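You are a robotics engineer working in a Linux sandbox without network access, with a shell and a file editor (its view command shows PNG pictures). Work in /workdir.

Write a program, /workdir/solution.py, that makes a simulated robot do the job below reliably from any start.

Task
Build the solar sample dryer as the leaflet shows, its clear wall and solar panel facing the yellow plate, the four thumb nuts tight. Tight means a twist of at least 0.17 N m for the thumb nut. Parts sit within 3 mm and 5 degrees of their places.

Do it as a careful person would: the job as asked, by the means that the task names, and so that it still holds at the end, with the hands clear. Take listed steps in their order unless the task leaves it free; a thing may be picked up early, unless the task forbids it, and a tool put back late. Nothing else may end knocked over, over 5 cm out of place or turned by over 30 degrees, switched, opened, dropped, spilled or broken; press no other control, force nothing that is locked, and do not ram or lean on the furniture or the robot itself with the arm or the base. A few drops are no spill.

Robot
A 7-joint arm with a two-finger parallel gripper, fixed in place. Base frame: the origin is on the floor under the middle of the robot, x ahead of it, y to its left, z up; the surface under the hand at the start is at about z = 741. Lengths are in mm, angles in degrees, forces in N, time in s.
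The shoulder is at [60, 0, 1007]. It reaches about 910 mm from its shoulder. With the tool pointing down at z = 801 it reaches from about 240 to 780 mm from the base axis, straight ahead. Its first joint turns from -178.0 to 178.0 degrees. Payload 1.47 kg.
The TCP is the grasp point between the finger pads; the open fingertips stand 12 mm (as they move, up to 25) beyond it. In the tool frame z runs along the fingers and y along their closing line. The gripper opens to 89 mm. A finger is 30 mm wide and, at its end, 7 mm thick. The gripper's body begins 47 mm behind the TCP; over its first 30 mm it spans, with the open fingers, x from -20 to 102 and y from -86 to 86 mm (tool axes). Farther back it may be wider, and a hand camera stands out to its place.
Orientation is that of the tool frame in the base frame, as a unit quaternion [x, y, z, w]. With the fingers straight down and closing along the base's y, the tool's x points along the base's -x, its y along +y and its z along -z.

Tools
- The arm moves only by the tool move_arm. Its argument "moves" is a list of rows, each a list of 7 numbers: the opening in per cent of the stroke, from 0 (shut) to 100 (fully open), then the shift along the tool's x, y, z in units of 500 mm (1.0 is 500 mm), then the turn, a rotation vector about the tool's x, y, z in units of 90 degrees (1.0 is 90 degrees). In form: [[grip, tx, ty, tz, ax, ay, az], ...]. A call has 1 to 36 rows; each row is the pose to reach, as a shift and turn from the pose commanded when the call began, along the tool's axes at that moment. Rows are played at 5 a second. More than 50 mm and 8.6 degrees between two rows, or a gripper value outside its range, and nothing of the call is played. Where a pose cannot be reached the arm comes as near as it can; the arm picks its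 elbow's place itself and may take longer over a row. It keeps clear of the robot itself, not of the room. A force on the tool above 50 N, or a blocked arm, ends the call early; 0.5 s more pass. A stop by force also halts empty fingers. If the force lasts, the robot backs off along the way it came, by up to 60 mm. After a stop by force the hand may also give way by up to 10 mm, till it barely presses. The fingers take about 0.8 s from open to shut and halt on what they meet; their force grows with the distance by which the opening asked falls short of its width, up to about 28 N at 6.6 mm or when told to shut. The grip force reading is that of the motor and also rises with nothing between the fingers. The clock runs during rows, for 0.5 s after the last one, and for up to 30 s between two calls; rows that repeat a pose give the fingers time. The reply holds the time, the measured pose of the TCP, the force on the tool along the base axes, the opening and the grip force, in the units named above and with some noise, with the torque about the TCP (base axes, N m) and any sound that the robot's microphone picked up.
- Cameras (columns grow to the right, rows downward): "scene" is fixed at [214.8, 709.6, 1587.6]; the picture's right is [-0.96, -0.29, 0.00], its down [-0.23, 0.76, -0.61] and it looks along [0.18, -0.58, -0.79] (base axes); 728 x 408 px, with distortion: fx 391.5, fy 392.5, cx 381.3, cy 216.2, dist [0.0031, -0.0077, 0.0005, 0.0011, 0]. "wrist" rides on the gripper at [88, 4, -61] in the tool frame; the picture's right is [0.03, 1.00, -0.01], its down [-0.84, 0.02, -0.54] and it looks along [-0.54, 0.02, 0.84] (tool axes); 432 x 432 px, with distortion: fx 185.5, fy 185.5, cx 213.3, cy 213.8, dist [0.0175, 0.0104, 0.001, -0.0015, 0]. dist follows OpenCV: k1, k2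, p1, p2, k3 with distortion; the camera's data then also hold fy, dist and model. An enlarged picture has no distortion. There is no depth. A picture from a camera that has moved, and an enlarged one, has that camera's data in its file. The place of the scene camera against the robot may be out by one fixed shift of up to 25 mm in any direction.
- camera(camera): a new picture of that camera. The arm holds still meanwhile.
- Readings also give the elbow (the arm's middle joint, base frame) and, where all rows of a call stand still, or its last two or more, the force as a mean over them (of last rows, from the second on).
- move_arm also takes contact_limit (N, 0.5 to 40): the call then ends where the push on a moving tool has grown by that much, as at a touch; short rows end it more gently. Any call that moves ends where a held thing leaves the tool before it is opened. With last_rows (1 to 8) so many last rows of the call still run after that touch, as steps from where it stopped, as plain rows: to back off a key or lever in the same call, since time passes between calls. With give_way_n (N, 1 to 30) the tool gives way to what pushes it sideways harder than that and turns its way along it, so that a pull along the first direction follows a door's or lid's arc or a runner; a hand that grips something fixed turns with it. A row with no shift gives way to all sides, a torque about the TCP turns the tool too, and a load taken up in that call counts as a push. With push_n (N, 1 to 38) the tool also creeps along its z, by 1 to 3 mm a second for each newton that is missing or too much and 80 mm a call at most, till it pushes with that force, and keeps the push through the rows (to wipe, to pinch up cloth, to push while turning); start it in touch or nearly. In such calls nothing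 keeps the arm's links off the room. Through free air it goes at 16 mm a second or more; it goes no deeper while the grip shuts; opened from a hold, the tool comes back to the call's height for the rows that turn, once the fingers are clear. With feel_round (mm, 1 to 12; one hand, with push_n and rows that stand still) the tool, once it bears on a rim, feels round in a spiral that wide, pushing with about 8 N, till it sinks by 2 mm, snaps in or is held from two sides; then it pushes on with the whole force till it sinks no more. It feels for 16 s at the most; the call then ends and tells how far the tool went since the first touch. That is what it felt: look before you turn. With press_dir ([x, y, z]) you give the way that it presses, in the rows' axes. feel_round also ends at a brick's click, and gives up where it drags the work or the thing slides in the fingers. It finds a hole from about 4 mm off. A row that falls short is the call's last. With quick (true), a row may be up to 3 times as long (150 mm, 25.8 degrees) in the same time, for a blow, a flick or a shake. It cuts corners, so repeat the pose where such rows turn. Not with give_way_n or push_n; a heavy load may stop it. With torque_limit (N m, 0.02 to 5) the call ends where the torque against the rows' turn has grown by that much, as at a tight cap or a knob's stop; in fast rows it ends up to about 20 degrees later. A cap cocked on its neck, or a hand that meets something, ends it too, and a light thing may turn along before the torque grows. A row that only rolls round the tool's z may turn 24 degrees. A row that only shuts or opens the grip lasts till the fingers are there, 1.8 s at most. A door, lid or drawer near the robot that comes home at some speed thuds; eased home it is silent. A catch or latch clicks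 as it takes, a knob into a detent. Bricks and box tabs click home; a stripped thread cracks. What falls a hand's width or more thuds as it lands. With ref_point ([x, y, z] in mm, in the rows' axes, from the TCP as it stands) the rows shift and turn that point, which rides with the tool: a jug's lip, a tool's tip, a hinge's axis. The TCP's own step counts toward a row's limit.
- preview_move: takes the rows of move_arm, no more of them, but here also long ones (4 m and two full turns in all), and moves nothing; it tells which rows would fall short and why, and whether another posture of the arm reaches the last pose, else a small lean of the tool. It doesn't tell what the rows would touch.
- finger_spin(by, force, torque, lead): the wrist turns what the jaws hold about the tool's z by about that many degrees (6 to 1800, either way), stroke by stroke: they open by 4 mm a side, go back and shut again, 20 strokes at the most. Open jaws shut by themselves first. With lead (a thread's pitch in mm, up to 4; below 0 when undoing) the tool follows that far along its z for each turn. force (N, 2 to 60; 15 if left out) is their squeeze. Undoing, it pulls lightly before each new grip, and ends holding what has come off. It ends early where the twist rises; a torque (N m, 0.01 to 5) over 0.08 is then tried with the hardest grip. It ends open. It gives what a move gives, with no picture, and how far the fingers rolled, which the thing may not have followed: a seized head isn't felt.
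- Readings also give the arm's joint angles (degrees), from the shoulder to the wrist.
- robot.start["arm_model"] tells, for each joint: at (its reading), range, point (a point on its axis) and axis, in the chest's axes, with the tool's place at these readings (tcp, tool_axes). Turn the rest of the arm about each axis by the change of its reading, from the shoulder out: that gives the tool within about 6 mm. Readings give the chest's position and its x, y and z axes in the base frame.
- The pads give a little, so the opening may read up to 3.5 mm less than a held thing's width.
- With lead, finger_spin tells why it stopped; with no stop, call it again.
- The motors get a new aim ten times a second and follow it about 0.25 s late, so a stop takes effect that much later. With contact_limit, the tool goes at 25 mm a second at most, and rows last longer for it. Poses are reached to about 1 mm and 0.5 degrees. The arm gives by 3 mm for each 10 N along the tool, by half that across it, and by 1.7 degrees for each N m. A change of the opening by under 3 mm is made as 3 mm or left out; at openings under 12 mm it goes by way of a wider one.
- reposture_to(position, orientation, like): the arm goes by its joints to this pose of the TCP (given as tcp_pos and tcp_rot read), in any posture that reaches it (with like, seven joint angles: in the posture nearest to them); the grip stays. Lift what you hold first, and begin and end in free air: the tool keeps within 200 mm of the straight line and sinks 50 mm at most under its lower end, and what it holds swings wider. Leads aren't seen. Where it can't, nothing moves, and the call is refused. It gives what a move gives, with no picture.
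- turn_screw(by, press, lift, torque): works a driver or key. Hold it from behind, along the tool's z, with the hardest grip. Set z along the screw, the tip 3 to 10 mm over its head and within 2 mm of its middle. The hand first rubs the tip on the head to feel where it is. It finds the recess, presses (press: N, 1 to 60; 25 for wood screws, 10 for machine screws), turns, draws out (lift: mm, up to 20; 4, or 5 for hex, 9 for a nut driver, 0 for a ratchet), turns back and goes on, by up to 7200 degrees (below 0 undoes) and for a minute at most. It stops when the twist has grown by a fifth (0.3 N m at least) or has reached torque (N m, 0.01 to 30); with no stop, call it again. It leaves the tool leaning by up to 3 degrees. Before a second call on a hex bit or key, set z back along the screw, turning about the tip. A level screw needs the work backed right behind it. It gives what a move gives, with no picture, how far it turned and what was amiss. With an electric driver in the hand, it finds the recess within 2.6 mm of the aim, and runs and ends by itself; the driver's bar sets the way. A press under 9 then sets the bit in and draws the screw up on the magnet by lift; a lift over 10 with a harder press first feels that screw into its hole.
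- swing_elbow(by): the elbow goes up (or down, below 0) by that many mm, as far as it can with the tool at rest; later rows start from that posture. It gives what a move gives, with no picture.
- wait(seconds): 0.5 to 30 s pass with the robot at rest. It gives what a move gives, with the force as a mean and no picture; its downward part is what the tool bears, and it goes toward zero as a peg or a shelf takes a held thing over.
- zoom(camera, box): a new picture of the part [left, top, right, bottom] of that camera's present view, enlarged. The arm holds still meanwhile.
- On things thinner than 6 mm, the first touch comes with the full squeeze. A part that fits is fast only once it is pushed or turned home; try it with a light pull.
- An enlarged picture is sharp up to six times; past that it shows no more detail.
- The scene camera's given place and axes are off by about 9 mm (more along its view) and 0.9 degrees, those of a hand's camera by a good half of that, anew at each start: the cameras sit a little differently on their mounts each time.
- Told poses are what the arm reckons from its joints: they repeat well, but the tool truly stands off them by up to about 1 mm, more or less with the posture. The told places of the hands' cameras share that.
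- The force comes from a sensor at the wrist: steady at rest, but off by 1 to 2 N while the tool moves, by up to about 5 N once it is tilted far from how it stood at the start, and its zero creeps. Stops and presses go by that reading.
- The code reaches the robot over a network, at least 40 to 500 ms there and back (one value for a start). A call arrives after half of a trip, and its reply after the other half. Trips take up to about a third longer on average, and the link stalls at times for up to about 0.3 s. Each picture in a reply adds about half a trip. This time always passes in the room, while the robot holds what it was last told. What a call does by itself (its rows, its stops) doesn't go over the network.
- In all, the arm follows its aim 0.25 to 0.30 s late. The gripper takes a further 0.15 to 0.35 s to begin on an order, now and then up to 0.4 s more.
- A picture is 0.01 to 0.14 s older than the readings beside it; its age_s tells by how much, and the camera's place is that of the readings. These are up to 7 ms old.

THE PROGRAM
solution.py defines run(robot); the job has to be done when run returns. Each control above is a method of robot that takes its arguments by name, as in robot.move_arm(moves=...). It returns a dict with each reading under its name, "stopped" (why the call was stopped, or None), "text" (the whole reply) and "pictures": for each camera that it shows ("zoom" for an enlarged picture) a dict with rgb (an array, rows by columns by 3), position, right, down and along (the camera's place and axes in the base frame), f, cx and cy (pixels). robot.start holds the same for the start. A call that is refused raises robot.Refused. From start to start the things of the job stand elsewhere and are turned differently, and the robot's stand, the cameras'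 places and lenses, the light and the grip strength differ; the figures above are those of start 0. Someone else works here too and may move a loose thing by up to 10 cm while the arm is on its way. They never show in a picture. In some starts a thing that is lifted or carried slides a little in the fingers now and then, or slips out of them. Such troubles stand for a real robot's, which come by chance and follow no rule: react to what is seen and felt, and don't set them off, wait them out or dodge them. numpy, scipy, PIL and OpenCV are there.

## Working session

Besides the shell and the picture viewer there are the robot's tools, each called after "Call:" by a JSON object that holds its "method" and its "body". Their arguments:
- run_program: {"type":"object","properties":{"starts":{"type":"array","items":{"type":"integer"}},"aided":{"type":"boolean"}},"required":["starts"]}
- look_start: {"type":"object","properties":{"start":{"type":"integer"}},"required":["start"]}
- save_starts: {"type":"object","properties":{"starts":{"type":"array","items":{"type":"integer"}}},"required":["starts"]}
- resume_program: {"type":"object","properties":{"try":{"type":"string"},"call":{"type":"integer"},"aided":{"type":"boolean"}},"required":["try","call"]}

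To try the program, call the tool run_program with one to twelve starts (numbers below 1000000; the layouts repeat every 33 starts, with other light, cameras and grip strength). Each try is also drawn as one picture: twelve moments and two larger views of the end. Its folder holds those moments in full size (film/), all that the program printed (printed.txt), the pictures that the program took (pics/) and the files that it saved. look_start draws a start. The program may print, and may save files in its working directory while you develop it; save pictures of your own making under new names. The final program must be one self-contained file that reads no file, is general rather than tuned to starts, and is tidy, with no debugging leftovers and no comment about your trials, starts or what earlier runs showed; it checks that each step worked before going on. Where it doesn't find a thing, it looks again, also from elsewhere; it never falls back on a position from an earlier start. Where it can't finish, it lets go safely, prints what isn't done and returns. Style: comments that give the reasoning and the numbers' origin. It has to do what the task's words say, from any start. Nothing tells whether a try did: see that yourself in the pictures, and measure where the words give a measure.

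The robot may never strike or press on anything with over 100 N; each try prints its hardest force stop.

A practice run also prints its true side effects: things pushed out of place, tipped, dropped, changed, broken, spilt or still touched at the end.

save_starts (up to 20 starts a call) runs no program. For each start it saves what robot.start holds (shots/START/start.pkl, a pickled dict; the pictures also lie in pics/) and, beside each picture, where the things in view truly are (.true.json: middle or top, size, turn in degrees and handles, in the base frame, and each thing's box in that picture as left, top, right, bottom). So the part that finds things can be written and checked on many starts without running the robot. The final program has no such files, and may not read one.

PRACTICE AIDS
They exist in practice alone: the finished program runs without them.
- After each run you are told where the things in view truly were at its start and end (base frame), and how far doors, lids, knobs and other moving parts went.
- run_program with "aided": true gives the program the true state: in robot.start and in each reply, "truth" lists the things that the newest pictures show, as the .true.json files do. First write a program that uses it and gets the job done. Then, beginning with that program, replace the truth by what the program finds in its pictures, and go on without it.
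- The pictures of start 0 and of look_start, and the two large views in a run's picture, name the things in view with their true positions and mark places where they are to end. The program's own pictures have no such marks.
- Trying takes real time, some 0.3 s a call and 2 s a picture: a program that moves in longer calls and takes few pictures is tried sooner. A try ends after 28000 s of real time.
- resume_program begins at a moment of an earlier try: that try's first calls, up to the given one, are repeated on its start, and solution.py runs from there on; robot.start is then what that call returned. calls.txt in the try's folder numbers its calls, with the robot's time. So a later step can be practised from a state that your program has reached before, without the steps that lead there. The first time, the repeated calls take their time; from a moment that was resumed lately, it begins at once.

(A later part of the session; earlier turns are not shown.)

```bash
cd /workdir && cat src/g_find.py src/h_plan.py
```

```text
# ---------------------------------------------------------------------------------------------
# Finding things: each straight edge in a picture suggests poses, and the rest of the shape's
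# edges vote on them
# ---------------------------------------------------------------------------------------------

class Sought:
    """A shape, prepared for trying many poses quickly."""

    LOOKS = unit([d for d in itertools.product(range(-2, 3), repeat=3) if max(map(abs, d)) == 2])

    def __init__(self, name, shape):
        self.shape, self.rests = shape, rests(name, shape)
        self.edges = shape.edges[np.random.default_rng(0).permutation(len(shape.edges))[:160]].astype(np.float32)
        self.shown = np.array([~hidden(self.edges[:, :3], shape.middle + 400 * look, shape.boxes)
                               for look in self.LOOKS])
        self.symmetries = symmetries(name, shape)
        self.sides, covered = [], np.zeros((0, 2, 3))
        for side in [*shape.sides, *shape.sides[:, ::-1]]:
            telling = np.linalg.norm(side[1] - side[0]) > (25 if shape.radius > 58 else 5)
            if telling and not (np.abs(covered - side).max((1, 2)) < 0.5).any():
                self.sides.append(side)
                covered = np.r_[covered, [apply(s, side) for s in self.symmetries]]

    def votes(self, poses, views, count):
        """A rough score for each pose, from `count` of the edge points."""
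        total, weight = np.zeros(len(poses)), np.full(len(poses), 0.2 * count)
        middles = poses[:, :3, :3] @ self.shape.middle + poses[:, :3, 3]
        for view in views:
            spare = self.shape.radius * view.f / 600
            near = np.flatnonzero((np.abs(view.project(middles) - view.size / 2) < view.size / 2 + spare).all(1))
            for some in np.array_split(near, len(near) // 3000 + 1) if len(near) else []:
                looks = np.einsum("nij,ni->nj", poses[some, :3, :3], view.eye - middles[some])
                seen = (inv(view.pose) @ poses[some]).astype(np.float32)
                turns = seen[:, :3, :3].transpose(0, 2, 1)
                match, length = view.match(self.edges[:count, :3] @ turns + seen[:, None, :3, 3],
                                           self.edges[:count, 3:] @ turns, view.coarse_code)
                length = length * self.shown[(looks @ self.LOOKS.T).argmax(1), :count]
                total[some] += (match * length).sum(1)
                weight[some] += length.sum(1)
        return total / weight

    def best(self, poses, views, count, keep):
        return poses[np.argsort(-self.votes(poses, views, count))[:keep]]

    def resting_on(self, floor, view, strokes):
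        """Poses, at rest on a floor of that height, that put a side of the shape on a stroke."""
        rays, poses = np.r_[strokes, strokes[:, ::-1]], [np.zeros((0, 4, 4))]
        rays = rays[(rays[..., 2] < -0.2).all(1)]
        for rest, side in itertools.product(self.rests, self.sides):
            a, b = apply(rest, side)
            if hidden(side.mean(0)[None], apply(inv(rest), [0, 0, 900]), self.shape.boxes)[0]:
                continue
            ends = view.eye + rays * ((floor + np.array([a[2], b[2]]) - view.eye[2]) / rays[..., 2])[..., None]
            run = (ends[:, 1] - ends[:, 0]) * [1, 1, 0]
            full = np.hypot(*(b - a)[:2])
            short = full - np.linalg.norm(run, axis=1)
            # A piece of a level side will do, if it begins at the side's end.
            fits = (short > -2.5) & (short < (0.62 * full if abs(a[2] - b[2]) < 1 else 5))
            starts = ends[fits, 0] - unit(run[fits]) * np.minimum(short[fits, None] / 2, 1.2)
            yaws = heading(run[fits].T) - heading(b - a)
            poses.append(from_twists(starts, yaws[:, None] * UP) @ shift(*-a) @ rest)
        return np.concatenate(poses)

    def along(self, start, end):
        """Poses, at any slant, that put a side of the shape on this line in space."""
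        poses = [np.zeros((0, 4, 4))]
        for (p, q), (a, b) in itertools.product([(start, end), (end, start)], self.sides):
            short = np.linalg.norm(b - a) - np.linalg.norm(q - p)
            if -3 < short < 0.62 * np.linalg.norm(b - a):
                way = unit(q - p)
                lever = np.linalg.norm(np.cross(self.edges[:, :3] - a, unit(b - a)), axis=1).max()
                rolls = np.arange(0, 360, np.clip(np.degrees(4 / lever), 2.5, 12))
                poses.append(from_twists(p - way * min(short / 2, 1.2), rolls[:, None] * way)
                             @ turn_onto(b - a, way) @ shift(*-a))
        return np.concatenate(poses)

    def distinct(self, poses, count):
        """The first so many of the poses that differ by more than the shape's symmetries."""
        corners = self.shape.middle + CORNERS[[0, 3, 5, 6]] * self.shape.size / 2
        kept, marks = [], np.zeros((0, 4, 3))
        for pose in poses:
            if not (np.linalg.norm(marks - apply(pose, corners), axis=2).max(1) < 7).any():
                kept.append(pose)
                marks = np.r_[marks, [apply(pose @ s, corners) for s in self.symmetries]]
                if len(kept) == count:
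                    break
        return kept


def lines_in_space(views, bench, known):
    """The ends of the straight edges that several pictures agree on, and that lie on none of the
    known boxes; the clearest first."""
    lines = [np.zeros((0, 2, 3))]
    for a, b in itertools.combinations(views, 2):
        if np.linalg.norm(a.eye - b.eye) > 260:
            continue
        # A stroke and its camera span a plane; the edge is where two such planes meet.
        planes_a, planes_b = (unit(np.cross(v.strokes[:, 0], v.strokes[:, 1])) for v in (a, b))
        depths = (planes_b @ (b.eye - a.eye)) / (a.strokes @ planes_b.T + 1e-9)
        heights = a.eye[2] + a.strokes[..., 2:] * depths - bench
        i, j = np.nonzero(((heights > -4) & (heights < 220)).all(1) & (np.abs(planes_a @ planes_b.T) < 0.99))
        ends = a.eye + a.strokes[i] * depths[i, :, j][..., None]
        run = b.strokes[j, 1:] - b.strokes[j, :1]
        low, high = np.sort(dot(unit(ends - b.eye) - b.strokes[j, :1], run) / dot(run, run)).T
        lines.append(ends[np.minimum(high, 1) - np.maximum(low, 0) > 0.6 * (np.maximum(high, 1) - np.minimum(low, 0))])
    lines = np.concatenate(lines)[:30000]
    if not len(lines):
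        return []
    runs = lines[:, 1:] - lines[:, :1]
    points, support = lines[:, :1] + np.linspace(0.05, 0.95, 9)[:, None] * runs, 0
    for view in views:
        match, length = view.match(apply(inv(view.pose), points), unit(runs) @ view.pose[:3, :3], view.coarse_code)
        support = support + ((match - 0.35) * (length > 0)).mean(1)
    return [lines[k] for k in np.argsort(-support * np.linalg.norm(runs[:, 0], axis=1)**0.3)[:2000]
            if np.median(distances(points[k], known)) > 2]


class Finder:
    FOUND = 0.28  # even a blurred, grainy camera matches a true pose better than this
    EXPECTED = 0.2  # less will do where no wide search has had the chance to fit noise

    def __init__(self, world):
        self.world = world
        self.doubted = []  # things that a close look did not bear out

    def homes(self, name):
        """Where the kit's stands would hold a part, with the play that they leave it."""
        stand, places = None, []
        if name.endswith("wall"):
            stand, places = "rack", [shift(x, y, RACK_FLOOR) @ turn(x=lean) for y, _ in RACK_SLOTS
                                     for x in (-2, 0, 2) for lean in ticks(6, 1.5)]
        elif name == "mast":
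            stand, places = "holder", [shift(z=HOLDER_FLOOR)]
        elif name == "panel":
            stand, places = "holder", [shift(0, PEG_Y, PEG_TOP - PANEL_BORE) @ turn(z=a) for a in range(0, 360, 90)]
        poses = [thing.pose @ scaled(place, self.world.scale) for thing in self.world.named(stand) for place in places]
        return self.vacant(np.reshape(poses, (-1, 4, 4)), self.world.shapes[name])

    def suggestions(self, sought, views, lines):
        """Poses that the pictures' strokes, and those lines in space, suggest; the best first."""
        poses = []
        for view, (middle, radius) in itertools.product(views, self.world.floors()):
            if radius == np.inf or view.shows(middle + 0.5 * radius * CORNERS).any():
                some = sought.resting_on(middle[2], view, view.strokes)
                poses.append(sought.best(some[np.hypot(*(some[:, :2, 3] - middle[:2]).T) < radius], [view], 60, 100))
        slanted = (some for line in lines if len(some := sought.along(*line)))
        poses += [sought.best(some, views, 60, 20) for some in itertools.islice(slanted, 100)]
        return self.vacant(sought.best(np.concatenate(poses), views, 160, 3000), sought.shape)[:800]

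    def vacant(self, poses, shape):
        """The poses that don't put the shape's middle where a known thing is."""
        middles = poses[:, :3] @ np.r_[shape.middle, 1]
        vacant = distances(middles, self.known_boxes()) > 1
        for thing in self.world.things:
            vacant &= np.linalg.norm(middles - thing.middle, axis=1) > 10
        return poses[vacant]

    def known_boxes(self):
        return [b for thing in self.world.things for b in thing.boxes]

    def find(self, name, views, count=1, lines=()):
        """Up to so many things of that name besides the known ones, each with its agreement."""
        shapes, at_home = self.world.shapes, []
        # A short wall would fit on a long one's edges and the other way round, so both are tried.
        for rival in (name, "black wall" if name == "louvred wall" else "louvred wall")[:1 + name.endswith("wall")]:
            sought = Sought(rival, shapes[rival])
            poses = sought.distinct(sought.best(self.homes(rival), views, 160, 120), 10)
            at_home += [Thing(rival, shapes[rival], pose) for pose in poses]
        found = [(thing, seen) for thing, seen in self.confirm(at_home, views, self.EXPECTED) if thing.name == name]
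        if len(found) < count:
            sought = Sought(name, shapes[name])
            poses = sought.distinct(self.suggestions(sought, views, lines), 3 * count + 6)
            guesses = [thing for thing, _ in found] + [Thing(name, shapes[name], pose) for pose in poses]
            found = self.confirm(guesses, views, self.FOUND)
        if _S.get("verbose"): log("  cand", name, *["|" * (k == count) + "%.2f/%.1f" % s[:2] for k, (t, s) in enumerate(found[:count + 2])])  #DBG
        return found[:count]

    def confirm(self, guesses, views, least):
        """Those of the guessed things that hold up when they are fitted; the surest first."""
        world, found = self.world, []
        for thing in guesses:
            seen = world.refit(thing, self.showing(thing, views))
            # A thing rests on something, and doesn't pass through any but its stand.
            room = world.room(thing.shape, thing.pose, world.things)
            doubts = sum(other.name == thing.name and max(other.off(thing.pose)) < 6 for other in self.doubted)
            if doubts < 3 and seen.match * seen.sights / (seen.sights + 0.3) > least and (
                    abs(room) < 3.5 or any(max(thing.off(home)) < 4 for home in self.homes(thing.name))):
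                found.append((thing, seen))
        # Of readings of the same edges, the one that explains most is the true one.
        kept = []
        for thing, seen in sorted(found, key=lambda pair: -pair[1].evidence):
            if all(distances(thing.skin, other.boxes).min() > -1 for other, _ in kept):
                kept.append((thing, seen))
        return sorted(kept, key=lambda pair: -pair[1].match * pair[1].sights / (pair[1].sights + 0.3))

    def spot_base(self, view):
        """The base as one picture shows it, with its evidence. Its size isn't known yet, so its
        distance is left free."""
        world, best = self.world, (None, 0)
        sought = Sought("base", world.shapes["base"])
        poses = np.concatenate([sought.resting_on(ROUGH_BENCH + d, view, view.strokes) for d in ticks(48, 6)])
        strips = [[(x, y, DECK) for x in ticks(45, 3)] for y in (-82.5, -65)]  # on the plate, and beside it
        for pose, yaw in itertools.product(sought.distinct(sought.best(poses, [view], 160, 200), 4), (0, 180)):
            base = Thing("base", sought.shape, pose @ turn(z=yaw))
            world.fit(base, [view], (4, 4, 10, 1, 1, 2), (4, 3, 2, 1))
            seen = world.agreement(base, [view])
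            plate, deck = (view.colours(apply(base.pose, np.multiply(s, world.scale))) + 20 for s in strips)
            if seen.match > self.FOUND and seen.evidence > best[1] and len(plate) and len(deck):
                red, _, blue = np.median(plate, 0) / np.median(deck, 0)
                if red > 1.3 and red > 1.2 * blue:
                    best = base, seen.evidence
        return best

    @staticmethod
    def showing(thing, views):
        return [view for view in views if view.shows(thing.skin[::5]).any()]

    def take_stock(self, views, fallen=False):
        """Forgets things that are no longer in their places, and finds missing ones. With
        `fallen`, it also looks for things that lean on others."""
        world = self.world
        for thing in list(world.things):
            some = self.showing(thing, views)
            if thing.name != "leaflet" and world.agreement(thing, some).sights > 1.2:
                if world.refit(thing, some, 6, 5).match < self.FOUND:
                    log("forget", thing.name, thing.middle, np.array(world.agreement(thing, some)))  #DBG
                    world.things.remove(thing)
        unexplained, explained = views, 0
        for name in world.missing():
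            for thing in world.things[explained:]:
                others = world.round_about(thing)
                unexplained = [view.without(thing.shape, thing.pose, others) for view in unexplained]
            explained = len(world.things)
            lines = lines_in_space(unexplained, world.bench, self.known_boxes()) if fallen else []
            found = self.find(name, unexplained, world.wanted[name] - len(world.named(name)), lines)
            log("found", name, [(t.middle.round(), round(angle_between(t.pose[:3, 2], UP)), np.array(s[:2])) for t, s in found])  #DBG
            world.things += [thing for thing, _ in found]
        self.name_long_walls(views)

    def name_long_walls(self, views):
        """The black and the clear wall have one shape; the darker is the black one."""
        walls = self.world.named("black wall", "clear wall")
        tones = [np.concatenate([view.colours(wall.middle + 0.98 * (wall.skin - wall.middle),
                                              self.world.round_about(wall)) for view in views]) for wall in walls]
        if len(walls) == 2 and min(map(len, tones)) > 100:
            log("wall tones", [np.median(t) for t in tones])  #DBG
            darker = int(np.median(tones[1]) < np.median(tones[0]))
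            walls[darker].name, walls[1 - darker].name = "black wall", "clear wall"
# ---------------------------------------------------------------------------------------------
# Planning: which grasp takes a part to its seat, by way of which stops to grip it anew, and
# which shove helps where no grasp will do
# ---------------------------------------------------------------------------------------------

class Grasp:
    """A tool pose in a part's axes. In `frame`, it closes across `width` along y, leans about
    that line, and has the pads' lowest point at `floor`."""

    def __init__(self, frame, width, floor, lean, cost):
        cos, sin = np.cos(np.radians(lean)), abs(np.sin(np.radians(lean)))
        # The point 10 mm behind the tips lies over the origin. The pads' corners have a radius of 4 mm.
        height = floor + 4 + 6 * cos + 11 * sin
        self.tool = frame @ pointing_down([0, 0, height], 0, lean) @ shift(z=10 - fingertip(width))
        self.width, self.opening, self.cost = width, min(width + 15, STROKE), cost


LEANS = (0, 10, 20, 30, 40, 50, 60, -10, -20, -30, -40, -50)


def grasps_of(name, scale):
    lying, across = turn(y=90), turn(z=90)
    wall_end = (SHORT_WALL if name == "louvred wall" else LONG_WALL) / 2
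    sites = {  # frame, width, floor, cost; the part's symmetries give the rest
        "post": [(shift(), 23.9, 67, 0), (shift(z=76) @ lying, 23.9, -10, 1)],
        "wall": [(shift(), 3.9, 60, 0),
                 (shift(wall_end - 35), 3.9, 40, 1),  # near a corner, for a wall that stands on end
                 (shift(wall_end - 25, 0, 44) @ turn(x=90), WALL_HEIGHT, -1.9, 2),  # lying flat, by its edges
                 (shift(z=44) @ turn(x=90), WALL_HEIGHT, -1.9, 2)],
        "screen": [(shift(), 11.8, 12, 0), (across, 39.6, 12, 1),  # by its handle
                   (shift(77) @ across, 7.9, 14, 3)],  # by an end plate
        "roof": [(shift(), 52.2, 7.5, 0), (across, 52.2, 7.5, 0)],  # by the fan's frame
        "nut": [(shift(), 24.4, 3.5, 0), (shift(z=13) @ lying, 24.4, -5, 1)],
        "fan": [(shift(), 43.8, 16, 0),  # above the rim of the frame that it goes into
                (shift(z=19) @ lying, 43.8, -2, 1)],
        "mast": [(shift(), 12, 48, 0), (shift(z=62) @ lying, 12, -5, 1)],
        "panel": [(PANEL_FACE, 55.9, -13, 0)],
    }[name.split()[-1]]
    return [Grasp(scaled(frame, scale) @ turn(z=yaw), width * scale, floor * scale, lean, cost)
            for frame, width, floor, cost in sites for yaw in (0, 180) for lean in LEANS]


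# Where a part may be set down: its pose in the axes of a host (or of the world, with no host),
# and the heights above that pose at which it may meet a rim on the way down.
Place = namedtuple("Place", "host pose rims")
Carry = namedtuple("Carry", "grasp tool place")  # tool: the grasp's pose on the part as it lies now


def effort(poses, rise):
    """What it costs to work at these tool poses, and to rise from them; infinite out of reach."""
    worst = np.maximum(strain(poses), strain(raised(poses, rise)))
    lean, roll = angle_between(poses[..., :3, 2], -UP), posture(poses)[0][6]
    return np.where((worst < 0.97) & (lean < 63), worst**2 + (lean / 35)**2 + (roll / 200)**2, np.inf)


class Planner:
    CARRY = 3.0  # the cost of each further pick, on the scale of effort()
    WRIST = Body([box(110, 110, 110)])

    def __init__(self, world, cameras):
        self.world, self.cameras, self.hands = world, cameras, {}
        # What lies between the things' feet is known to be bench.
        feet = np.concatenate([thing.skin for thing in world.things])
        self.ground = cv2.convexHull(feet[np.abs(feet[:, 2] - world.bench) < 8, :2].astype(np.float32))

    def hand(self, opening):
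        if opening not in self.hands:
            self.hands[opening] = Body(self.cameras.hand(opening))
        return self.hands[opening]

    def inland(self, point):
        return cv2.pointPolygonTest(self.ground, (float(point[0]), float(point[1])), True)

    def where(self, place):
        return self.world.named(place.host)[0].pose @ place.pose if place.host else place.pose

    def crowding(self, pose, opening, things):
        """What it costs that the hand has little room. The fingertips may come down to a floor."""
        room = min(self.world.room(self.hand(opening), raised(pose, 4), things),
                   self.world.room(self.WRIST, shift(*posture(pose)[1]), things))
        return (4 / room)**2 if room > 2.5 else np.inf

    def stops(self, thing):
        """Free places within easy reach to set the thing down, lying in each of its ways."""
        world, shape = self.world, thing.shape
        others = world.besides(thing)
        spots = np.array([at_bearing(b, d, world.bench) for b in range(-80, 120, 4) for d in range(400, 640, 30)])
        spare = np.minimum(distances(spots + 15 * UP, [b for other in others for b in other.boxes]) - shape.radius,
                           [2 * self.inland(spot) - shape.radius for spot in spots])
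        merit, places = np.minimum(spare, 70) - 0.04 * np.linalg.norm(spots - thing.middle, axis=1), []
        for _ in range(4):
            spot = spots[merit.argmax()]
            merit[np.linalg.norm(spots - spot, axis=1) < 90] = -np.inf
            for rest, yaw in itertools.product(rests(thing.name, shape), range(0, 360, 30)):
                pose = shift(*spot) @ turn(z=yaw) @ shift(*-apply(rest, shape.middle)[:2]) @ rest
                if world.room(shape, raised(pose, 8), others) > 7:
                    places.append(Place(None, pose, [0]))
        for y, length in RACK_SLOTS if thing.name.endswith("wall") and world.named("rack") else []:
            slot = scaled(shift(0, y, RACK_FLOOR), world.scale)
            on_end = shift(z=shape.size[0] / 2) @ turn(y=90) @ shift(*-shape.middle)
            middle = apply(world.named("rack")[0].pose @ slot, shape.middle)
            if all(np.linalg.norm(other.middle - middle) > 20 for other in others):
                places += [Place("rack", pose, [(RACK_TOP - RACK_FLOOR) * world.scale, 0])
                           for pose in [slot @ on_end] + [slot] * int(length * world.scale > shape.size[0])]
        return places

    def carry(self, thing, seat):
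        """The first carry on the cheapest way to the seat, or None if there is no way.

        Places are the nodes of a graph, and a grasp that works at two of them links them. Room for
        the hand is slow to reckon, so it is checked only along the way that looks best so far.
        """
        others, turns = self.world.besides(thing), np.array(symmetries(thing.name, thing.shape))
        grasps = [g for g in grasps_of(thing.name, self.world.scale)
                  if distances(apply(inv(g.tool), thing.shape.skin), self.hand(g.opening).boxes[-6:]).min() > 4]
        places = [Place(None, thing.pose, [0]), seat] + self.stops(thing)
        tools = np.array([turns @ grasp.tool for grasp in grasps])
        costs = np.array([effort(self.where(place) @ tools, place.rims[0] + 25) for place in places])
        costs += np.array([grasp.cost / 2 for grasp in grasps])[:, None]
        checked = set()
        while True:
            least = costs.min(2)
            links = (least[:, None] + least).min(2) + self.CARRY
            before = dijkstra(np.where(np.isfinite(links), links, 0), indices=0, return_predecessors=True)[1]
            if before[1] < 0:
                return None
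            uses, node = [], 1
            while node:
                g = (least[node] + least[before[node]]).argmin()
                uses = [(n, g, costs[n, g].argmin()) for n in (before[node], node)] + uses
                node = before[node]
            if checked.issuperset(uses):
                (_, g, first), (n, _, second) = uses[:2]
                log("plan", thing.name, [(int(n), int(g), round(costs[n, g, s], 1), to_polar(self.where(places[n]) @ tools[g, s]).round()) for n, g, s in uses])  #DBG
                pose = places[n].pose @ turns[second] @ inv(turns[first])
                return Carry(grasps[g], tools[g, first], places[n]._replace(pose=pose))
            for n, g, s in set(uses) - checked:
                pose = self.where(places[n]) @ tools[g, s]
                costs[n, g, s] += self.crowding(pose, grasps[g].opening, others)
                checked.add((n, g, s))
                if self.world.room(self.hand(grasps[g].opening), pose, []) < -1.5:
                    # The bench is in the way wherever the part lies like this.
                    alike = [np.allclose(self.where(p)[2], self.where(places[n])[2]) for p in places]
                    costs[alike, g, s] = np.inf

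    def touch(self, thing, pose, point, orientation, back, clearance):
        """The shut hand's pose with its tips drawn back from a point of the thing, which lies at
        `pose`, until they are that clear of it."""
        hand = shift(*apply(pose, point)) @ orientation @ shift(z=-fingertip(0))
        fingers = apply(inv(pose) @ hand, self.fingers)
        way, length = back @ pose[:3, :3], 200.0
        while length > 0 and (free := distances(fingers + length * way, thing.shape.boxes).min() - clearance) > 0.1:
            length -= free
        return shift(*back * length) @ hand

    @cached_property
    def fingers(self):
        return skin(self.hand(0).boxes[:6], 4)

    def stroke(self, thing, poses, point, back, press):
        """The cheapest path of the shut fingertips that takes the thing through those poses,
        touching it from the side `back` of that point. Returns the cost and the path."""
        others, start = self.world.besides(thing), apply(poses[0], point)
        ways = np.array([turn(z=side) @ turn(y=-lean) @ pointing_down([0, 0, 0], heading(back + 1e-3 * (
            apply(poses[-1], point) - start)) - side + roll) for lean in range(0, 50, 10)
            for side in bearing_of(start)[0] + np.array([0, -40, 40, 180] if lean else [0]) for roll in range(0, 360, 90)])
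        efforts = np.max([effort(shift(*apply(pose, point) + 25 * back) @ ways @ shift(z=-fingertip(0)), 40)
                          for pose in poses], 0)
        for k in np.argsort(efforts)[:np.isfinite(efforts).sum()]:
            path = [self.touch(thing, poses[0], point, ways[k], back, 5)]
            if np.isfinite(effort(path[0], 40) + self.crowding(path[0], 0, self.world.things)):
                path += [self.touch(thing, pose, point, ways[k], back, -press) for pose in poses]
                cost = max(effort(pose, 0) + self.crowding(pose, 0, others) for pose in path)
                if np.isfinite(cost):
                    return cost, path
        return np.inf, None

    def righting(self, panel):
        """A tipped panel can't be gripped. A fingertip on the raised side of its face rolls it
        over the rim of its socket; from a tilt of 17 degrees on it falls upright by itself."""
        scale, tilt = self.world.scale, angle_between(panel.pose[:3, 2], UP)
        uphill = unit(panel.pose[2, :3] * [1, 1, 0])
        rim, axis = apply(panel.pose, -9.5 * scale * uphill), unit(np.cross(panel.pose[:3, 2], UP))
        point = scale * apply(PANEL_FACE, np.clip(60 * uphill, [-45, -20, 0], [45, 20, 0])) - 3 * UP
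        poses = [about(rim, turn(*axis * angle)) @ panel.pose for angle in np.linspace(0, tilt - 8, 16)]
        return self.stroke(panel, poses, point, UP, 1.0)[1]

    def shove(self, thing):
        """The fingertips' path that slides a thing to where it is easier to grip, or None."""
        world, others = self.world, self.world.besides(thing)
        if thing.name == "panel" and 20 < angle_between(thing.pose[:3, 2], UP) < 90 and (path := self.righting(thing)):
            return path
        grasps = grasps_of(thing.name, world.scale)
        tools = np.array([np.array(symmetries(thing.name, thing.shape)) @ grasp.tool for grasp in grasps])
        # Pushed low, a thing doesn't topple. Only the panel's plate is out of reach down there.
        level = thing.skin[:, 2].min() + (18 if thing.name == "panel" else 1.2)
        pushes = [(np.r_[apply(turn(z=a), [d, 0, 0]), 0, 0, 0], thing.middle) for a in range(0, 360, 30) for d in (40, 90)]
        if thing.name == "panel":
            pushes += [(np.r_[0, 0, 0, 0, 0, a], apply(thing.pose, [x, 0, 0])) for a in (-45, 45) for x in (-42, 42)]
        options = []
        for twist, point in pushes:
            poses = [about(thing.middle, from_twist(twist * k)) @ thing.pose for k in np.linspace(0, 1, 7)]
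            rooms = [world.room(thing.shape, raised(pose, 4), others) for pose in poses]
            if min(rooms) > min(rooms[0], 3) - 0.5 and self.inland(apply(poses[-1], thing.shape.middle)) > min(
                    self.inland(thing.middle) - 1, 20):
                efforts = effort(poses[-1] @ tools, 25)
                easiest = np.transpose(np.unravel_index(np.argsort(efforts, None)[:12], efforts.shape))
                after = min(efforts[g, s] + self.crowding(poses[-1] @ tools[g, s], grasps[g].opening, others)
                            for g, s in easiest)
                options.append((min(after, 12) + np.linalg.norm(twist[:3]) / 60, poses, np.r_[point[:2], level]))
        for _, poses, point in sorted(options, key=lambda option: option[0]):
            local = apply(inv(thing.pose), point)
            path = self.stroke(thing, poses, local, unit(point - apply(poses[-1], local)), 0)[1]
            if path:
                return path
        return None
```

```bash
cd /workdir && cat src/i_look.py; cat dev/debug.py dev/off.py tools/lg.sh tools/ed.py tools/build.py
```

```text
# ---------------------------------------------------------------------------------------------
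# Getting about and looking round
# ---------------------------------------------------------------------------------------------

class Scout:
    def __init__(self, robot):
        self.robot = robot
        self.arm = Arm(robot)
        self.cameras = Cameras(robot, self.arm)
        self.world = World()
        self.finder = Finder(self.world)
        self.eyes = ["wrist"]  # the cameras that are calibrated
        self.held, self.hold, self.held_width = None, None, 0.0  # hold: the part's pose on the tool
        _S["job"] = self; note_truth(robot.start)  #DBG

    def move(self, poses, **options):
        """Plays poses like Arm.play, and raises Trouble if the held part has gone."""
        arrived = self.arm.play(poses, **options)
        if self.held and ("left the tool" in (self.arm.reply["stopped"] or "")
                          or self.arm.width < 0.4 * self.held_width):
            part, self.held = self.held, None
            self.world.things.remove(part)
            raise Trouble(f"the {part.name} slipped out", apply(self.arm.pose @ self.hold, part.shape.middle))
        return arrived

    def rooms(self, poses):
        """The room round the hand, and what it holds, at each of these poses."""
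        boxes = self.cameras.hand(max(self.arm.width, self.arm.opening))
        body = Body(boxes + (placed(self.hold, self.held.shape.boxes) if self.held else []))
        return (self.world.room(body, pose, self.world.besides(self.held)) for pose in poses)

    def travel(self, goal):
        """Rises as far as needed, sweeps round the robot and comes down on the goal."""
        start = self.arm.aim
        for height in min(start[2, 3], goal[2, 3]) + np.arange(0, 400, 25):
            up, down = ([end] + [eased(end, h) for h in np.arange(height, end[2, 3], -35)[::-1]]
                        for end in (start, goal))
            way = round_robot(up[-1], down[-1])
            if all(room > 20 for room in self.rooms(up[-1:] + way)):
                break
        if not self.move(up[1:] + way + down[::-1] + [goal]):
            raise Trouble("the arm did not get where it was sent", self.arm.pose[:3, 3])
        if max(np.divide(gap(goal, self.arm.pose), (1.5, .6))) > 1: log("travel off", np.array(gap(goal, self.arm.pose)), self.arm.joints, posture(goal)[0])  #DBG

    def hover(self, pose, least):
        """Travels to the lowest free place that lies at least so far over a pose."""
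        poses = [eased(raised(withdrawn(pose, 25), -25), pose[2, 3] + h) for h in range(least, 300, 12)]
        self.travel(next((p for p, room in zip(poses, self.rooms(poses)) if room > 12), poses[-1]))

    def place_camera(self, point, yaw, lean):
        """The tool pose that puts the hand's camera at that point."""
        pose = pointing_down([0, 0, 0], yaw, lean)
        return shift(*point - apply(pose, self.cameras.mount[:3, 3])) @ pose

    def raise_elbow(self):
        """The arm picks its elbow's place itself. Once that has wandered, reach can't be foretold."""
        if abs(self.arm.joints[2]) > 25 or abs(self.arm.joints[4]) > 125:
            log("reposture", self.arm.joints)  #DBG
            bearing = to_polar(self.arm.aim)[0]
            high = self.place_camera(at_bearing(bearing, 500, self.world.bench + 420), bearing, 23)
            if self.world.things:
                self.travel(high)
            self.arm.reposture(high)

    def sweep(self, bearings, distance, height, lean, margin):
        """Pictures of the bench from an arc round the robot."""
        views = []
        for bearing in bearings:
            self.travel(self.place_camera(at_bearing(bearing, distance, self.world.bench + height), bearing, lean))
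            views.append(self.cameras.view("wrist", at_bearing(bearing, distance, self.world.bench), margin))
            views[-1].doubt = 0.5  # the arm's own error changes along the arc
        return views

    def survey(self, fallen=False):
        """Takes stock of all that lies within reach."""
        self.arm.opening = STROKE
        views = (self.sweep(np.linspace(105, -75, 10), 400, 410, -5, 205)
                 + self.sweep(np.linspace(-75, 105, 15), 660, 450, 23, 245))
        self.finder.take_stock(views, fallen)
        keep("survey", self, views)  #DBG

    def look_round(self, point):
        """Takes stock within 190 mm of a place, from its four sides and from above."""
        self.arm.opening = STROKE
        (bearing, distance), views = bearing_of(point), []
        for aside, out in ((-80, -50), (-80, 50), (0, 0), (80, 50), (80, -50)):
            there = bearing + np.degrees(aside / max(distance, 400))
            eye = at_bearing(there, np.clip(distance, 480, 660) + out, self.world.bench + 365)
            self.hover(raised(self.place_camera(eye, there, np.interp(distance, [400, 850], [18, 38])), -30), 30)
            views.append(self.cameras.view("wrist", [*point[:2], self.world.bench + 40], 175))
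            views[-1].doubt = 0.3
        keep("round", self, views)  #DBG
        self.finder.take_stock(views, fallen=True)
        show("round", views[2:3], self.world.things)  #DBG

    def calibrate_hand_camera(self):
        """Finds the base, and from several sides of it the camera's true seat on the hand, the
        kit's scale and the bench's height."""
        world = self.world
        views = self.sweep(range(90, -61, -30), 500, 440, 23, 330)
        spotted = [(*self.finder.spot_base(view), view) for view in views]
        base, _, view = max(spotted, key=lambda entry: entry[1])
        if base is None:
            raise Trouble("the base was not found")
        ray = base.pose[:3, 3] - view.eye
        rough = shift(*view.eye + ray * (ROUGH_BENCH - view.eye[2]) / ray[2]) @ turn(z=heading(base.pose[:3, 0]))
        views, sightings = [], []
        for side, lean, out, height in ((0, 25, 0, 360), (-80, 20, 0, 350), (-130, 0, 90, 320), (0, 0, 70, 320),
                                        (0, 20, -90, 350), (80, 20, 0, 350), (130, 0, 90, 320), (30, 25, 0, 450)):
            yaw = bearing_of(rough[:3, 3])[0] + side
            self.travel(self.place_camera(rough[:3, 3] + apply(turn(z=yaw), [out, 0, height]), yaw, lean))
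            views.append(self.cameras.view("wrist", apply(rough, base.shape.skin), 25))
            views[-1].doubt = 0.3
            sightings.append(self.finder.spot_base(views[-1])[0])
        pairs = [(view, seen.pose) for view, seen in zip(views, sightings) if seen and max(gap(rough, seen.pose)) < 60]
        if len(pairs) < 4:
            raise Trouble("the base was not seen from enough sides")

        def place(x, view):
            """x: the camera's error (six numbers), the base's shift and turn, and its growth."""
            return (view.pose @ inv(from_twist(x[:6])) @ inv(view.pose)
                    @ rough @ shift(*x[6:9]) @ turn(z=x[9]) @ np.diag([1 + x[10]] * 3 + [1]))

        def misses(x):
            corners = CORNERS * [85, 65, 20] + 40 * UP
            return np.r_[np.ravel([view.project(apply(place(x, view), corners)) - view.project(apply(pose, corners))
                                   for view, pose in pairs]), x / spread]

        spread = np.array([6, 6, 9, 0.6, 0.6, 0.6, 15, 15, 10, 5, 0.04])
        first = least_squares(misses, np.zeros(11), loss="soft_l1", x_scale=spread).x
        x, share = fit_edges(base.shape, views, lambda x, view: place(first + x, view), spread, [], (2.5, 1.5, 1, 0.6, 0.4))
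        x += first
        log("cal", x, share, len(pairs), [round(s[1]) for s in spotted])  #DBG
        if share < 0.3:
            raise Trouble("the pictures of the base do not agree")
        pose = rough @ shift(*x[6:9]) @ turn(z=x[9])
        self.cameras.correction["wrist"] = from_twist(x[:6])
        world.set_sizes(world.scale * (1 + x[10]), pose[2, 3])
        world.things = [Thing("base", world.shapes["base"], pose)]

    def calibrate_scene_camera(self):
        """Corrects the scene camera's pose until it sees things where the hand's camera does."""
        world, cameras = self.world, self.cameras
        base, marks = world.dryer, world.named("rack", "roof", "screen", "holder", "post")
        everything = base.shape
        for thing in marks:
            everything = everything.joined(thing.shape, inv(base.pose) @ thing.pose)
        others = [b for thing in world.besides(base) if thing not in marks for b in thing.boxes]

        def correct(shape, views, start, spread, hiding):
            frame = shift(*start[:3, 3] - views[0].eye) @ views[0].pose
            for view in views:
                view.doubt = 0.01 if view is views[0] else 0.7
            x, share = fit_edges(shape, views, lambda x, _: frame @ from_twist(x) @ inv(frame) @ start, spread,
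                                 hiding, (4, 3, 2, 1.5, 1, 0.6))
            seen = frame @ from_twist(x) @ inv(frame) @ start
            cameras.correction["scene"] = (cameras.correction["scene"] @ inv(views[0].pose)
                                           @ base.pose @ inv(seen) @ views[0].pose)
            log("scene", x, share)  #DBG
            return share > 0.25

        bearing = bearing_of(base.middle)[0]
        away = np.sign(wrap(bearing - bearing_of(cameras.lenses["scene"]["position"])[0]))
        for aside in (60, -60, 100):  # places for the arm, to be out of the picture
            cameras.correction["scene"] = np.eye(4)
            self.travel(from_polar([np.clip(bearing + away * aside, -90, 115), 440, world.bench + 340, 0, 0, 0]))
            view = cameras.view("scene", base.skin, 55)
            poses = variations(base.pose, view.pose, ticks(60, 2), ticks(60, 2), ticks(25, 25), [0], [0], [0])
            start = best_of(base.shape, [view], poses, base.pose, world.round_about(base), 2)
            if correct(base.shape, [view], start, (5, 5, 15, 1, 1, 1), world.round_about(base)):
                views = [cameras.view("scene", thing.skin, 20) for thing in [base] + world.named("rack", "roof", "screen")]
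                if correct(everything, views, base.pose, (1, 1, 5, 0.4, 0.4, 0.2), others):
                    self.eyes.append("scene")
                    return
np.set_printoptions(precision=2, suppress=True, linewidth=200)
import pickle, time as _time
_S = {'n': 0, 'job': None, 'truth': []}
def log(*a):
    j = _S['job']
    print('%6.1f' % (j.arm.reply['time'] if j else 0), *[round(float(x), 2) if isinstance(x, (float, np.floating)) else x for x in a])
def note_truth(r):
    for t in r.get('truth', []):
        _S['truth'] = [u for u in _S['truth'] if u['name'] != t['name'] or np.linalg.norm(np.subtract(u['centre'], t['centre'])) > 15] + [t]
def show(tag, views, items):
    for v in views:
        im = cv2.resize(v.rgb[..., ::-1], None, fx=2, fy=2, interpolation=cv2.INTER_CUBIC)
        im = (255 * (im / 255) ** .75).astype(np.uint8)
        for k, t in enumerate(items):
            oth = [b for u in items if u is not t for b in u.boxes]
            for p in v.edges(t.shape, t.pose, oth)[1]:
                cv2.circle(im, tuple(np.rint(((p + .5) * 2 - .5) * 16).astype(int)), 14, [(0, 0, 255), (0, 255, 0), (255, 0, 255)][k % 3], -1, cv2.LINE_AA, 4)
        _S['n'] += 1
        cv2.imwrite('d%03d_%s.jpg' % (_S['n'], tag.replace(' ', '_')), im)
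class Recorder:
    """Counts the calls."""
    def __init__(s, robot):
        s.robot, s.start, s.Refused = robot, robot.start, robot.Refused
    def __getattr__(s, name):
        def call(**kw):
            _S['calls'] = _S.get('calls', 0) + 1
            return getattr(s.robot, name)(**kw)
        return call
def state_of(j):
    w = j.world
    return dict(scale=w.scale, bench=w.bench, things=[(t.name, t.pose) for t in w.things], corr=j.cameras.correction, mount=j.cameras.mount,
                done=len(STEPS) - len(j.to_do), eyes=j.eyes, aim=j.arm.aim, opening=j.arm.opening, call=_S.get('calls', 0), truth=_S['truth'])
def keep(tag, j, views):
    _S['k'] = _S.get('k', 0) + 1
    pickle.dump((state_of(j), [(v.rgb, v.pose, v.f, v.centre, v.robot, v.doubt) for v in views]), open('k%02d_%s.pkl' % (_S['k'], tag), 'wb'))
def checkpoint(j):
    _S.setdefault('cp', []).append(state_of(j)); pickle.dump(_S['cp'], open('checkpoints.pkl', 'wb'))
import glob,sys,pickle,time
sys.path.insert(0,'tools')
from mont import mont
from calls import calls
exec(compile(''.join(open(f).read() for f in sorted(glob.glob('src/*.py'))+['dev/debug.py']),'all','exec'))
NAMES={'grooved post':'post','drying screen':'screen','dryer roof':'roof','dryer fan':'fan','square mast':'mast','solar panel':'panel','thumb nut':'nut','dryer base':'base'}
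#!/bin/bash
# lg.sh run start from to : compact log lines between two sim times
awk -v a=$3 -v b=$4 '$1+0>=a && $1+0<=b && $1 ~ /^[0-9.]+$/' runs/$1_start$2/printed.txt | sed -E 's/np.float64//g; s/array//g; s/ +/ /g; s/\[ /[/g; s/ \]/]/g; s/[(),]//g; s/-?0\. /0 /g; s/\. / /g; s/\.\]/]/g; s/; the commanded pose is now the measured one//' | cut -c1-${5:-170}
"""from ed import *; f('src/x.py'); rep(a,b); cut(a,b,new) replaces from a up to (not including) b. Saves at once."""
_p=None
def f(p):
    global _p;_p=p
def rep(a,b):
    t=open(_p).read();assert t.count(a)>=1,('missing',a);assert t.count(a)==1,('twice',a);open(_p,'w').write(t.replace(a,b))
def cut(a,b,new):
    t=open(_p).read();i=t.index(a);j=t.index(b,i+1) if b else len(t);open(_p,'w').write(t[:i]+new+t[j:])
"""build.py [final] [extra files]: concatenates src/*.py into solution.py; 'final' strips #DBG lines."""
import sys,glob
args=sys.argv[1:];final='final' in args;extra=[a for a in args if a!='final']
files=sorted(glob.glob('src/*.py'))+([] if final else ['dev/debug.py'])+extra
t=''.join(open(f).read().rstrip('\n')+'\n\n\n' for f in files).rstrip('\n')+'\n'
if final:t=''.join(l for l in t.splitlines(True) if '#DBG' not in l)
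compile(t,'solution.py','exec');open('solution.py','w').write(t);print(len(t.splitlines()),'lines')
```

```bash
cd /workdir && cat src/j_job.py
```

```text
# The leaflet's steps: the part, its seat on the base, and the heights over the seat of the rims
# that it has to pass. A nut first comes to rest where the thread begins.
THREAD = 5.8
STEPS = [*[("post", shift(x, y, POCKET_FLOOR), [ROD_TOP - POCKET_FLOOR, DECK - POCKET_FLOOR]) for x, y in RODS],
         ("black wall", shift(0, 65, DECK), [EAVES - DECK]),
         *[("louvred wall", shift(x, 0, DECK) @ turn(z=90), [EAVES - DECK]) for x in (-85, 85)],
         *[("screen", shift(z=z), [EAVES - z]) for z in (DECK, DECK + SCREEN_HEIGHT)],
         ("clear wall", shift(0, -65, DECK), [EAVES - DECK]),
         ("roof", shift(z=EAVES), [ROD_TOP - EAVES]),
         *[("nut", shift(x, y, ROOF_TOP + THREAD), [ROD_TOP - ROOF_TOP - THREAD]) for x, y in RODS],
         ("fan", shift(z=ROOF_TOP), [14]),
         ("mast", shift(0, MAST_Y, ROOF_TOP), [20]),
         ("panel", shift(0, MAST_Y, ROOF_TOP + MAST_LENGTH - PANEL_BORE), [PANEL_BORE])]
TIGHT = 0.28  # N m: the 0.17 asked for, with a margin for the sensor's drift


class Job(Scout):
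    def __init__(self, robot):
        super().__init__(robot)
        self.planner = None
        self.grasp, self.origin = None, None  # of the held part
        self.to_do = [name for name, _, _ in STEPS]

    # ----- taking hold -----

    def look_closely(self, thing, tool):
        """Measures a thing from two places on the way down to its grasp."""
        views = []
        for aside, height in ((45, 110), (0, 25)):
            grip = thing.pose @ tool
            inward = np.sign(dot(grip[:3, 1], at_bearing(to_polar(grip)[0], 520, grip[2, 3]) - grip[:3, 3]))
            self.hover(grip @ shift(y=aside * inward), height)
            views.append(self.cameras.view("wrist", thing.skin, 18))
            before = copy.copy(thing)
            self.world.refit(thing, views, 10, 8)
            matches = [self.world.agreement(thing, [view]).match for view in views]
            log("look", thing.name, to_twist(inv(before.pose) @ thing.pose).round(1), np.array(matches))  #DBG
            if matches[-1] < max(Finder.FOUND, 0.5 * matches[0]):
                show("gone " + thing.name, views, [thing])  #DBG
                self.finder.doubted.append(before)
                self.world.things.remove(thing)
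                raise Trouble(f"the {thing.name} is not where it was seen", thing.middle)
        show("pick " + thing.name, views[-1:], [thing])  #DBG

    def reach_round(self, grip):
        """Brings the open fingers down round a part. Near the end they may touch the floor."""
        self.move([grip], contact_limit=6)
        if gap(grip, self.arm.pose)[0] > 2.5:
            raise Trouble("the fingers met something", grip[:3, 3])

    def pick(self, thing, carry):
        arm, grasp = self.arm, carry.grasp
        arm.opening = grasp.opening
        self.look_closely(thing, carry.tool)
        self.reach_round(thing.pose @ carry.tool)
        arm.set_opening(0)
        arm.rest()
        log("width", arm.width, grasp.width, arm.force)  #DBG
        if not max(grasp.width - 4.5, 0.5) < arm.width < grasp.width + 1.5:  # the pads give by up to 3.5 mm
            arm.set_opening(grasp.opening)
            raise Trouble(f"the fingers did not shut squarely on the {thing.name}", thing.middle)
        # The pads centre and align the part; along them it stays where it was.
        x, _, z = (inv(arm.pose) @ thing.pose @ carry.tool)[:3, 3]
        self.held, self.hold, self.held_width = thing, shift(x, 0, z) @ inv(carry.tool), arm.width
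        self.grasp, self.origin = grasp, Place(None, thing.pose, [20])
        if not self.move([withdrawn(arm.aim, 25)], contact_limit=9):
            self.release()
            raise Trouble(f"the {thing.name} is caught", thing.middle)

    def release(self):
        self.held.pose, self.held = self.arm.pose @ self.hold, None
        self.arm.set_opening(self.grasp.opening)
        self.arm.rest()
        self.arm.line(withdrawn(self.arm.aim, 25), 9)

    # ----- putting down -----

    def views_of(self, part, host):
        """Pictures of a part and its host's neighbourhood, on which the host is fitted anew."""
        points = part.skin
        if host:
            near = np.linalg.norm(host.skin[:, :2] - part.middle[:2], axis=1) < part.shape.radius + 40
            points = np.r_[points, host.skin[near]]
        views = [self.cameras.view(camera, points, 10) for camera in self.eyes]
        if part is self.held:
            part.pose = self.arm.pose @ self.hold
        if host:
            before = host.pose  #DBG
            seen = self.world.refit(host, views, 4, 2)
            log("host", to_twist(inv(before) @ host.pose)[[0, 1, 2, 5]].round(1), np.array(seen[:2]))  #DBG
            if seen.match < Finder.EXPECTED:
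                show("host gone", views, [part, host])  #DBG
                raise Trouble(f"the {host.name} is not where it was", host.middle)
        return views

    def sight(self, place):
        """Measures how the part lies in the fingers, where it may have slid, and where its host is."""
        part, world, arm = self.held, self.world, self.arm
        part.pose = arm.pose @ self.hold
        views = self.views_of(part, world.named(place.host)[0] if place.host else None)
        self.move([arm.aim])  # a fresh reading of the grip
        pads = part.pose @ inv(self.hold) @ shift(z=fingertip(arm.width) - 10)
        others, slides = world.round_about(part), ticks(12, 1.2)
        poses = variations(part.pose, pads, slides, [0], slides, [0], ticks(14, np.degrees(1.3 / part.shape.radius)), [0])
        fits = []
        for start in (part.pose, best_of(part.shape, views, poses, part.pose, others, 1.2)):
            x, _ = fit_edges(part.shape, views, lambda x, _: pads @ from_twist(x) @ inv(pads) @ start,
                             (1, 0.3, 1, 0.3, 1.5, 0.3), others)
            pose = pads @ from_twist(x) @ inv(pads) @ start
            fits.append((agreement(part.shape, pose, views, others).match, pose))
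        match, pose = fits[int(fits[1][0] > fits[0][0] + 0.03)]
        log("hold", to_twist(inv(pads) @ pose @ inv(part.pose) @ pads).round(1), fits[0][0], fits[1][0])  #DBG
        self.hold, part.pose = self.hold @ inv(part.pose) @ pose, pose
        show("over " + part.name, views, [part] + world.named(place.host))  #DBG
        if match < Finder.EXPECTED:
            raise Trouble(f"the {part.name} lies askew in the fingers", part.middle)

    def over(self, place, height):
        """The tool pose that holds the part so high over a place."""
        return raised(self.planner.where(place), height) @ inv(self.hold)

    def height_over(self, place):
        return (self.arm.pose @ self.hold - self.planner.where(place))[2] @ np.r_[self.held.shape.middle, 1]

    def descend(self, place):
        """Lowers the part until it touches. A stop takes 0.25 s, in which a fast hand would push
        the part through the fingers, so near the rims it goes by rows of 1.2 mm."""
        height, poses = self.height_over(place), []
        while height > -3:
            height -= max(1.2, min([30] + [height - rim - 3 for rim in [*place.rims, 0] if height > rim - 3]))
            poses.append(self.over(place, height))
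        self.move(poses, contact_limit=3.5)
        log("down", to_twist(inv(self.planner.where(place)) @ self.arm.pose @ self.hold).round(1), self.arm.force)  #DBG

    def rub(self, place, size):
        """Presses lightly and circles. A post's foot is moved by tilting it, as its rod guides its top."""
        pressed = self.over(place, self.height_over(place) - 1.2)
        circle = [(size * np.cos(a), size * np.sin(a)) for a in np.radians(range(0, 361, 45))]
        tilting = self.held.name == "post" and self.height_over(place) < 20
        self.move([(about(pressed[:3, 3], turn(0.8 * x, 0.8 * y)) if tilting else shift(x, y)) @ pressed
                   for x, y in circle] + [pressed])

    def put(self, place):
        """Sets the held part down at a place and lets go."""
        for x, y in ((0, 0), (0, 0), (1.5, 0), (-1.5, 0), (0, 1.5), (0, -1.5)):
            aimed = place._replace(pose=shift(x, y) @ place.pose)
            self.travel(self.over(aimed, place.rims[0] + 25))
            self.sight(place)
            self.move(straight(self.arm.aim, self.over(aimed, place.rims[0] + 12), 8))
            for size in (0.9, 1.2, 1.6, None):
                self.descend(aimed)
                if size == 1.2 and 2.5 < self.height_over(place) < 14:
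                    self.sight(place)  # it may be down already, having slid in the fingers
                if self.height_over(place) < (2.5 if place.host else 8):
                    self.move([raised(self.arm.aim, 0.5)])
                    return self.release()
                if size:
                    self.rub(aimed, size)
            self.move([self.over(aimed, max(place.rims[0], self.height_over(place)) + 5)], contact_limit=9)
        raise Trouble(f"the {self.held.name} does not go in", self.held.middle)

    def put_back(self):
        """Empties the hand: where the part came from, or else on whatever lies below it."""
        try:
            if self.held:
                self.put(self.origin)
        except Trouble:
            if self.held:
                self.arm.line(raised(self.arm.aim, self.world.bench - self.arm.aim[2, 3]), contact_limit=4)
                self.release()

    def sits(self, part, seat):
        pose = self.planner.where(seat)
        if part.name == "nut":  # anywhere along the thread
            pose = raised(pose, np.clip(part.pose[2, 3] - pose[2, 3], -THREAD, 1))
        distance, angle = part.off(pose)
        log("sits", part.name, to_twist(inv(pose) @ part.pose).round(1), distance, angle)  #DBG
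        return distance < 2.7 and angle < (10 if part.name == "nut" else 4)

    def look_at_placed(self, part):
        self.hover(self.arm.aim, 20)
        views = self.views_of(part, self.world.dryer)
        seen = self.world.refit(part, views)
        log("placed", np.array(seen)); show("sits " + part.name, views, [part, self.world.dryer])  #DBG
        if seen.match < Finder.EXPECTED:
            raise Trouble(f"the {part.name} does not show where it was let go", part.middle)

    # ----- the nuts -----

    def grip_nut(self, pose):
        """Brings the open fingers round a nut on its rod, as upright as the arm can reach.
        Returns how far the tool leans."""
        world, bearing = self.world, bearing_of(pose[:3, 3])[0]
        options = [(lean, Grasp(turn(z=bearing), 24.4 * world.scale, 3.5, lean, 0))
                   for lean in sorted(range(-20, 31, 5), key=abs)]
        lean, grasp = next((option for option in options if effort(shift(*pose[:3, 3]) @ option[1].tool, 10) < 0.8),
                           options[-1])
        self.arm.opening = grasp.opening
        self.hover(shift(*pose[:3, 3]) @ grasp.tool, 20)
        self.reach_round(shift(*pose[:3, 3]) @ grasp.tool)
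        return lean

    def run_down_leaning(self, axis):
        """finger_spin turns about the tool's axis. A leaning tool has to swing about the rod's."""
        arm, middle, opening = self.arm, self.arm.aim, self.arm.opening
        angles = [a for a in range(60, -61, -10) if strain(about(axis, turn(z=a)) @ middle) < 1]
        for _ in range(3000 // max(angles[0] - angles[-1], 30)):
            stroke = [about(axis, shift(z=(a - angles[0]) / 360) @ turn(z=a)) @ middle for a in angles]  # pitch 1 mm
            arm.play(stroke[::-1])
            arm.set_opening(0)
            free = arm.play(stroke, quick=True, torque_limit=0.12)
            arm.set_opening(opening)
            if not free:
                break
            middle = raised(middle, (angles[-1] - angles[0]) / 360)
        arm.play([middle])

    def tighten(self, pose):
        """Turns the nut at that pose until the wrist feels the twist that is asked for."""
        arm = self.arm
        if abs(self.grip_nut(pose)) > 0:
            self.run_down_leaning(pose[:3, 3])
        for _ in range(5):  # a call ends after about three of the six turns
            reply = arm.note(self.robot.finger_spin(by=1800, force=15, torque=TIGHT, lead=1))
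            log("spin", reply["stopped"], reply.get("fingers rolled"), arm.torque, [l for l in reply["text"].splitlines() if "sound" in l or "heard" in l])  #DBG
            if reply["stopped"]:
                break
        arm.aim = arm.pose
        arm.set_opening(arm.opening)
        arm.line(withdrawn(arm.aim, 20), 9)
        if "rose to the torque" not in (reply["stopped"] or ""):
            raise Trouble("a nut did not come tight", pose[:3, 3])

    def screw_down(self, nut, seat):
        """Tightens a nut that rests on its rod, and returns its final seat."""
        self.tighten(raised(self.planner.where(seat), nut.pose[2, 3] - self.planner.where(seat)[2, 3]))
        seat = seat._replace(pose=raised(seat.pose, -THREAD * self.world.scale))
        nut.pose = self.planner.where(seat)
        self.look_at_placed(nut)
        log("nut down", np.array(nut.off(self.planner.where(seat))))  #DBG
        if nut.off(self.planner.where(seat))[0] > 2.7:
            raise Trouble("a nut is tight but not down on the roof", nut.middle)
        return seat

    # ----- the whole job -----

    def fit_part(self, name, seat):
        """Does the next thing that a part needs, and tells whether it is now built in."""
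        world, goal = self.world, self.planner.where(seat)
        parts = sorted(world.named(name), key=lambda part: np.linalg.norm(part.middle - goal[:3, 3]))
        part = parts[0]
        if part.off(goal)[0] > 10 or not self.sits(part, seat):
            part, carry = next(((p, c) for p in parts if (c := self.planner.carry(p, seat))), (part, None))
            if carry is None:
                self.shove(part)
                return False
            self.pick(part, carry)
            self.put(carry.place)
            if carry.place.host != "base":
                return False
            self.look_at_placed(part)
            if not self.sits(part, seat):
                raise Trouble(f"the {name} does not sit right", part.middle)
        world.join(part, (self.screw_down(part, seat) if name == "nut" else seat).pose)
        return True

    def shove(self, part):
        path = self.planner.shove(part)
        if path is None:
            raise Trouble(f"the {part.name} can't be got at", part.middle)
        # The path rides with the part, so that a close look corrects it.
        path = inv(part.pose) @ np.array(path)
        self.arm.opening = STROKE
        self.look_closely(part, path[0])
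        self.arm.set_opening(0)
        self.hover(part.pose @ path[0], 10)
        self.reach_round(part.pose @ path[0])
        self.move(list(part.pose @ path), contact_limit=12)
        log("shoved", part.name, self.arm.force, self.arm.reply["stopped"])  #DBG
        back = unit((part.pose @ (path[0] - path[1]))[:3, 3])
        self.move([shift(*6 * back) @ self.arm.aim], contact_limit=12)
        self.world.things.remove(part)
        self.move(straight(self.arm.aim, eased(self.arm.aim, self.arm.aim[2, 3] + 100), 20))
        self.look_round(part.middle)

    def persist(self, action, *needed):
        """Repeats an action until it is done, taking stock after each trouble."""
        troubles, searches = [], 0
        for _ in range(16):
            try:
                self.raise_elbow()
                if troubles and troubles[-1].where is not None and self.planner:
                    where, troubles[-1].where = troubles[-1].where, None
                    self.look_round(where)
                if not all(self.world.named(name) for name in needed):
                    troubles.append(Trouble(f"the {' or the '.join(needed)} was not found"))
                    if (searches := searches + 1) > 2:
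                        break
                    self.survey(fallen=True)
                elif action() is not False:
                    return
            except (Trouble, self.robot.Refused) as trouble:
                log("TROUBLE", trouble)  #DBG
                troubles.append(trouble if isinstance(trouble, Trouble) else Trouble(str(trouble)))
                self.put_back()
                self.arm.line(eased(self.arm.aim, self.world.bench + 200), 20)
        raise troubles[-1] if troubles else Trouble("too many attempts")

    def build(self):
        world = self.world
        self.persist(self.calibrate_hand_camera)
        self.persist(self.survey)
        self.planner = Planner(world, self.cameras)
        self.persist(self.calibrate_scene_camera, "base")
        for name, pose, rims in STEPS:
            log("STEP", name); checkpoint(self)  #DBG
            seat = Place("base", scaled(pose, world.scale), [rim * world.scale for rim in rims])
            self.persist(lambda: self.fit_part(name, seat), name, "base")
            if name == "nut" and not world.wanted["nut"]:
                for x, y in RODS:  # tightening one nut may have eased another
                    self.persist(lambda: self.tighten(world.dryer.pose @ scaled(shift(x, y, ROOF_TOP), world.scale)), "base")
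            self.to_do.pop(0)
        self.hover(self.arm.aim, 80)


def run(robot):
    robot = Recorder(robot)  #DBG
    job = Job(robot)
    try:
        job.build()
        print("The dryer is built and its four nuts are tight.")
    except (Trouble, robot.Refused) as trouble:
        print(f"Stopped, as {trouble}. Not done: {', '.join(job.to_do) or 'clearing the hand'}.")
    print(" " * 3000)  #DBG
```

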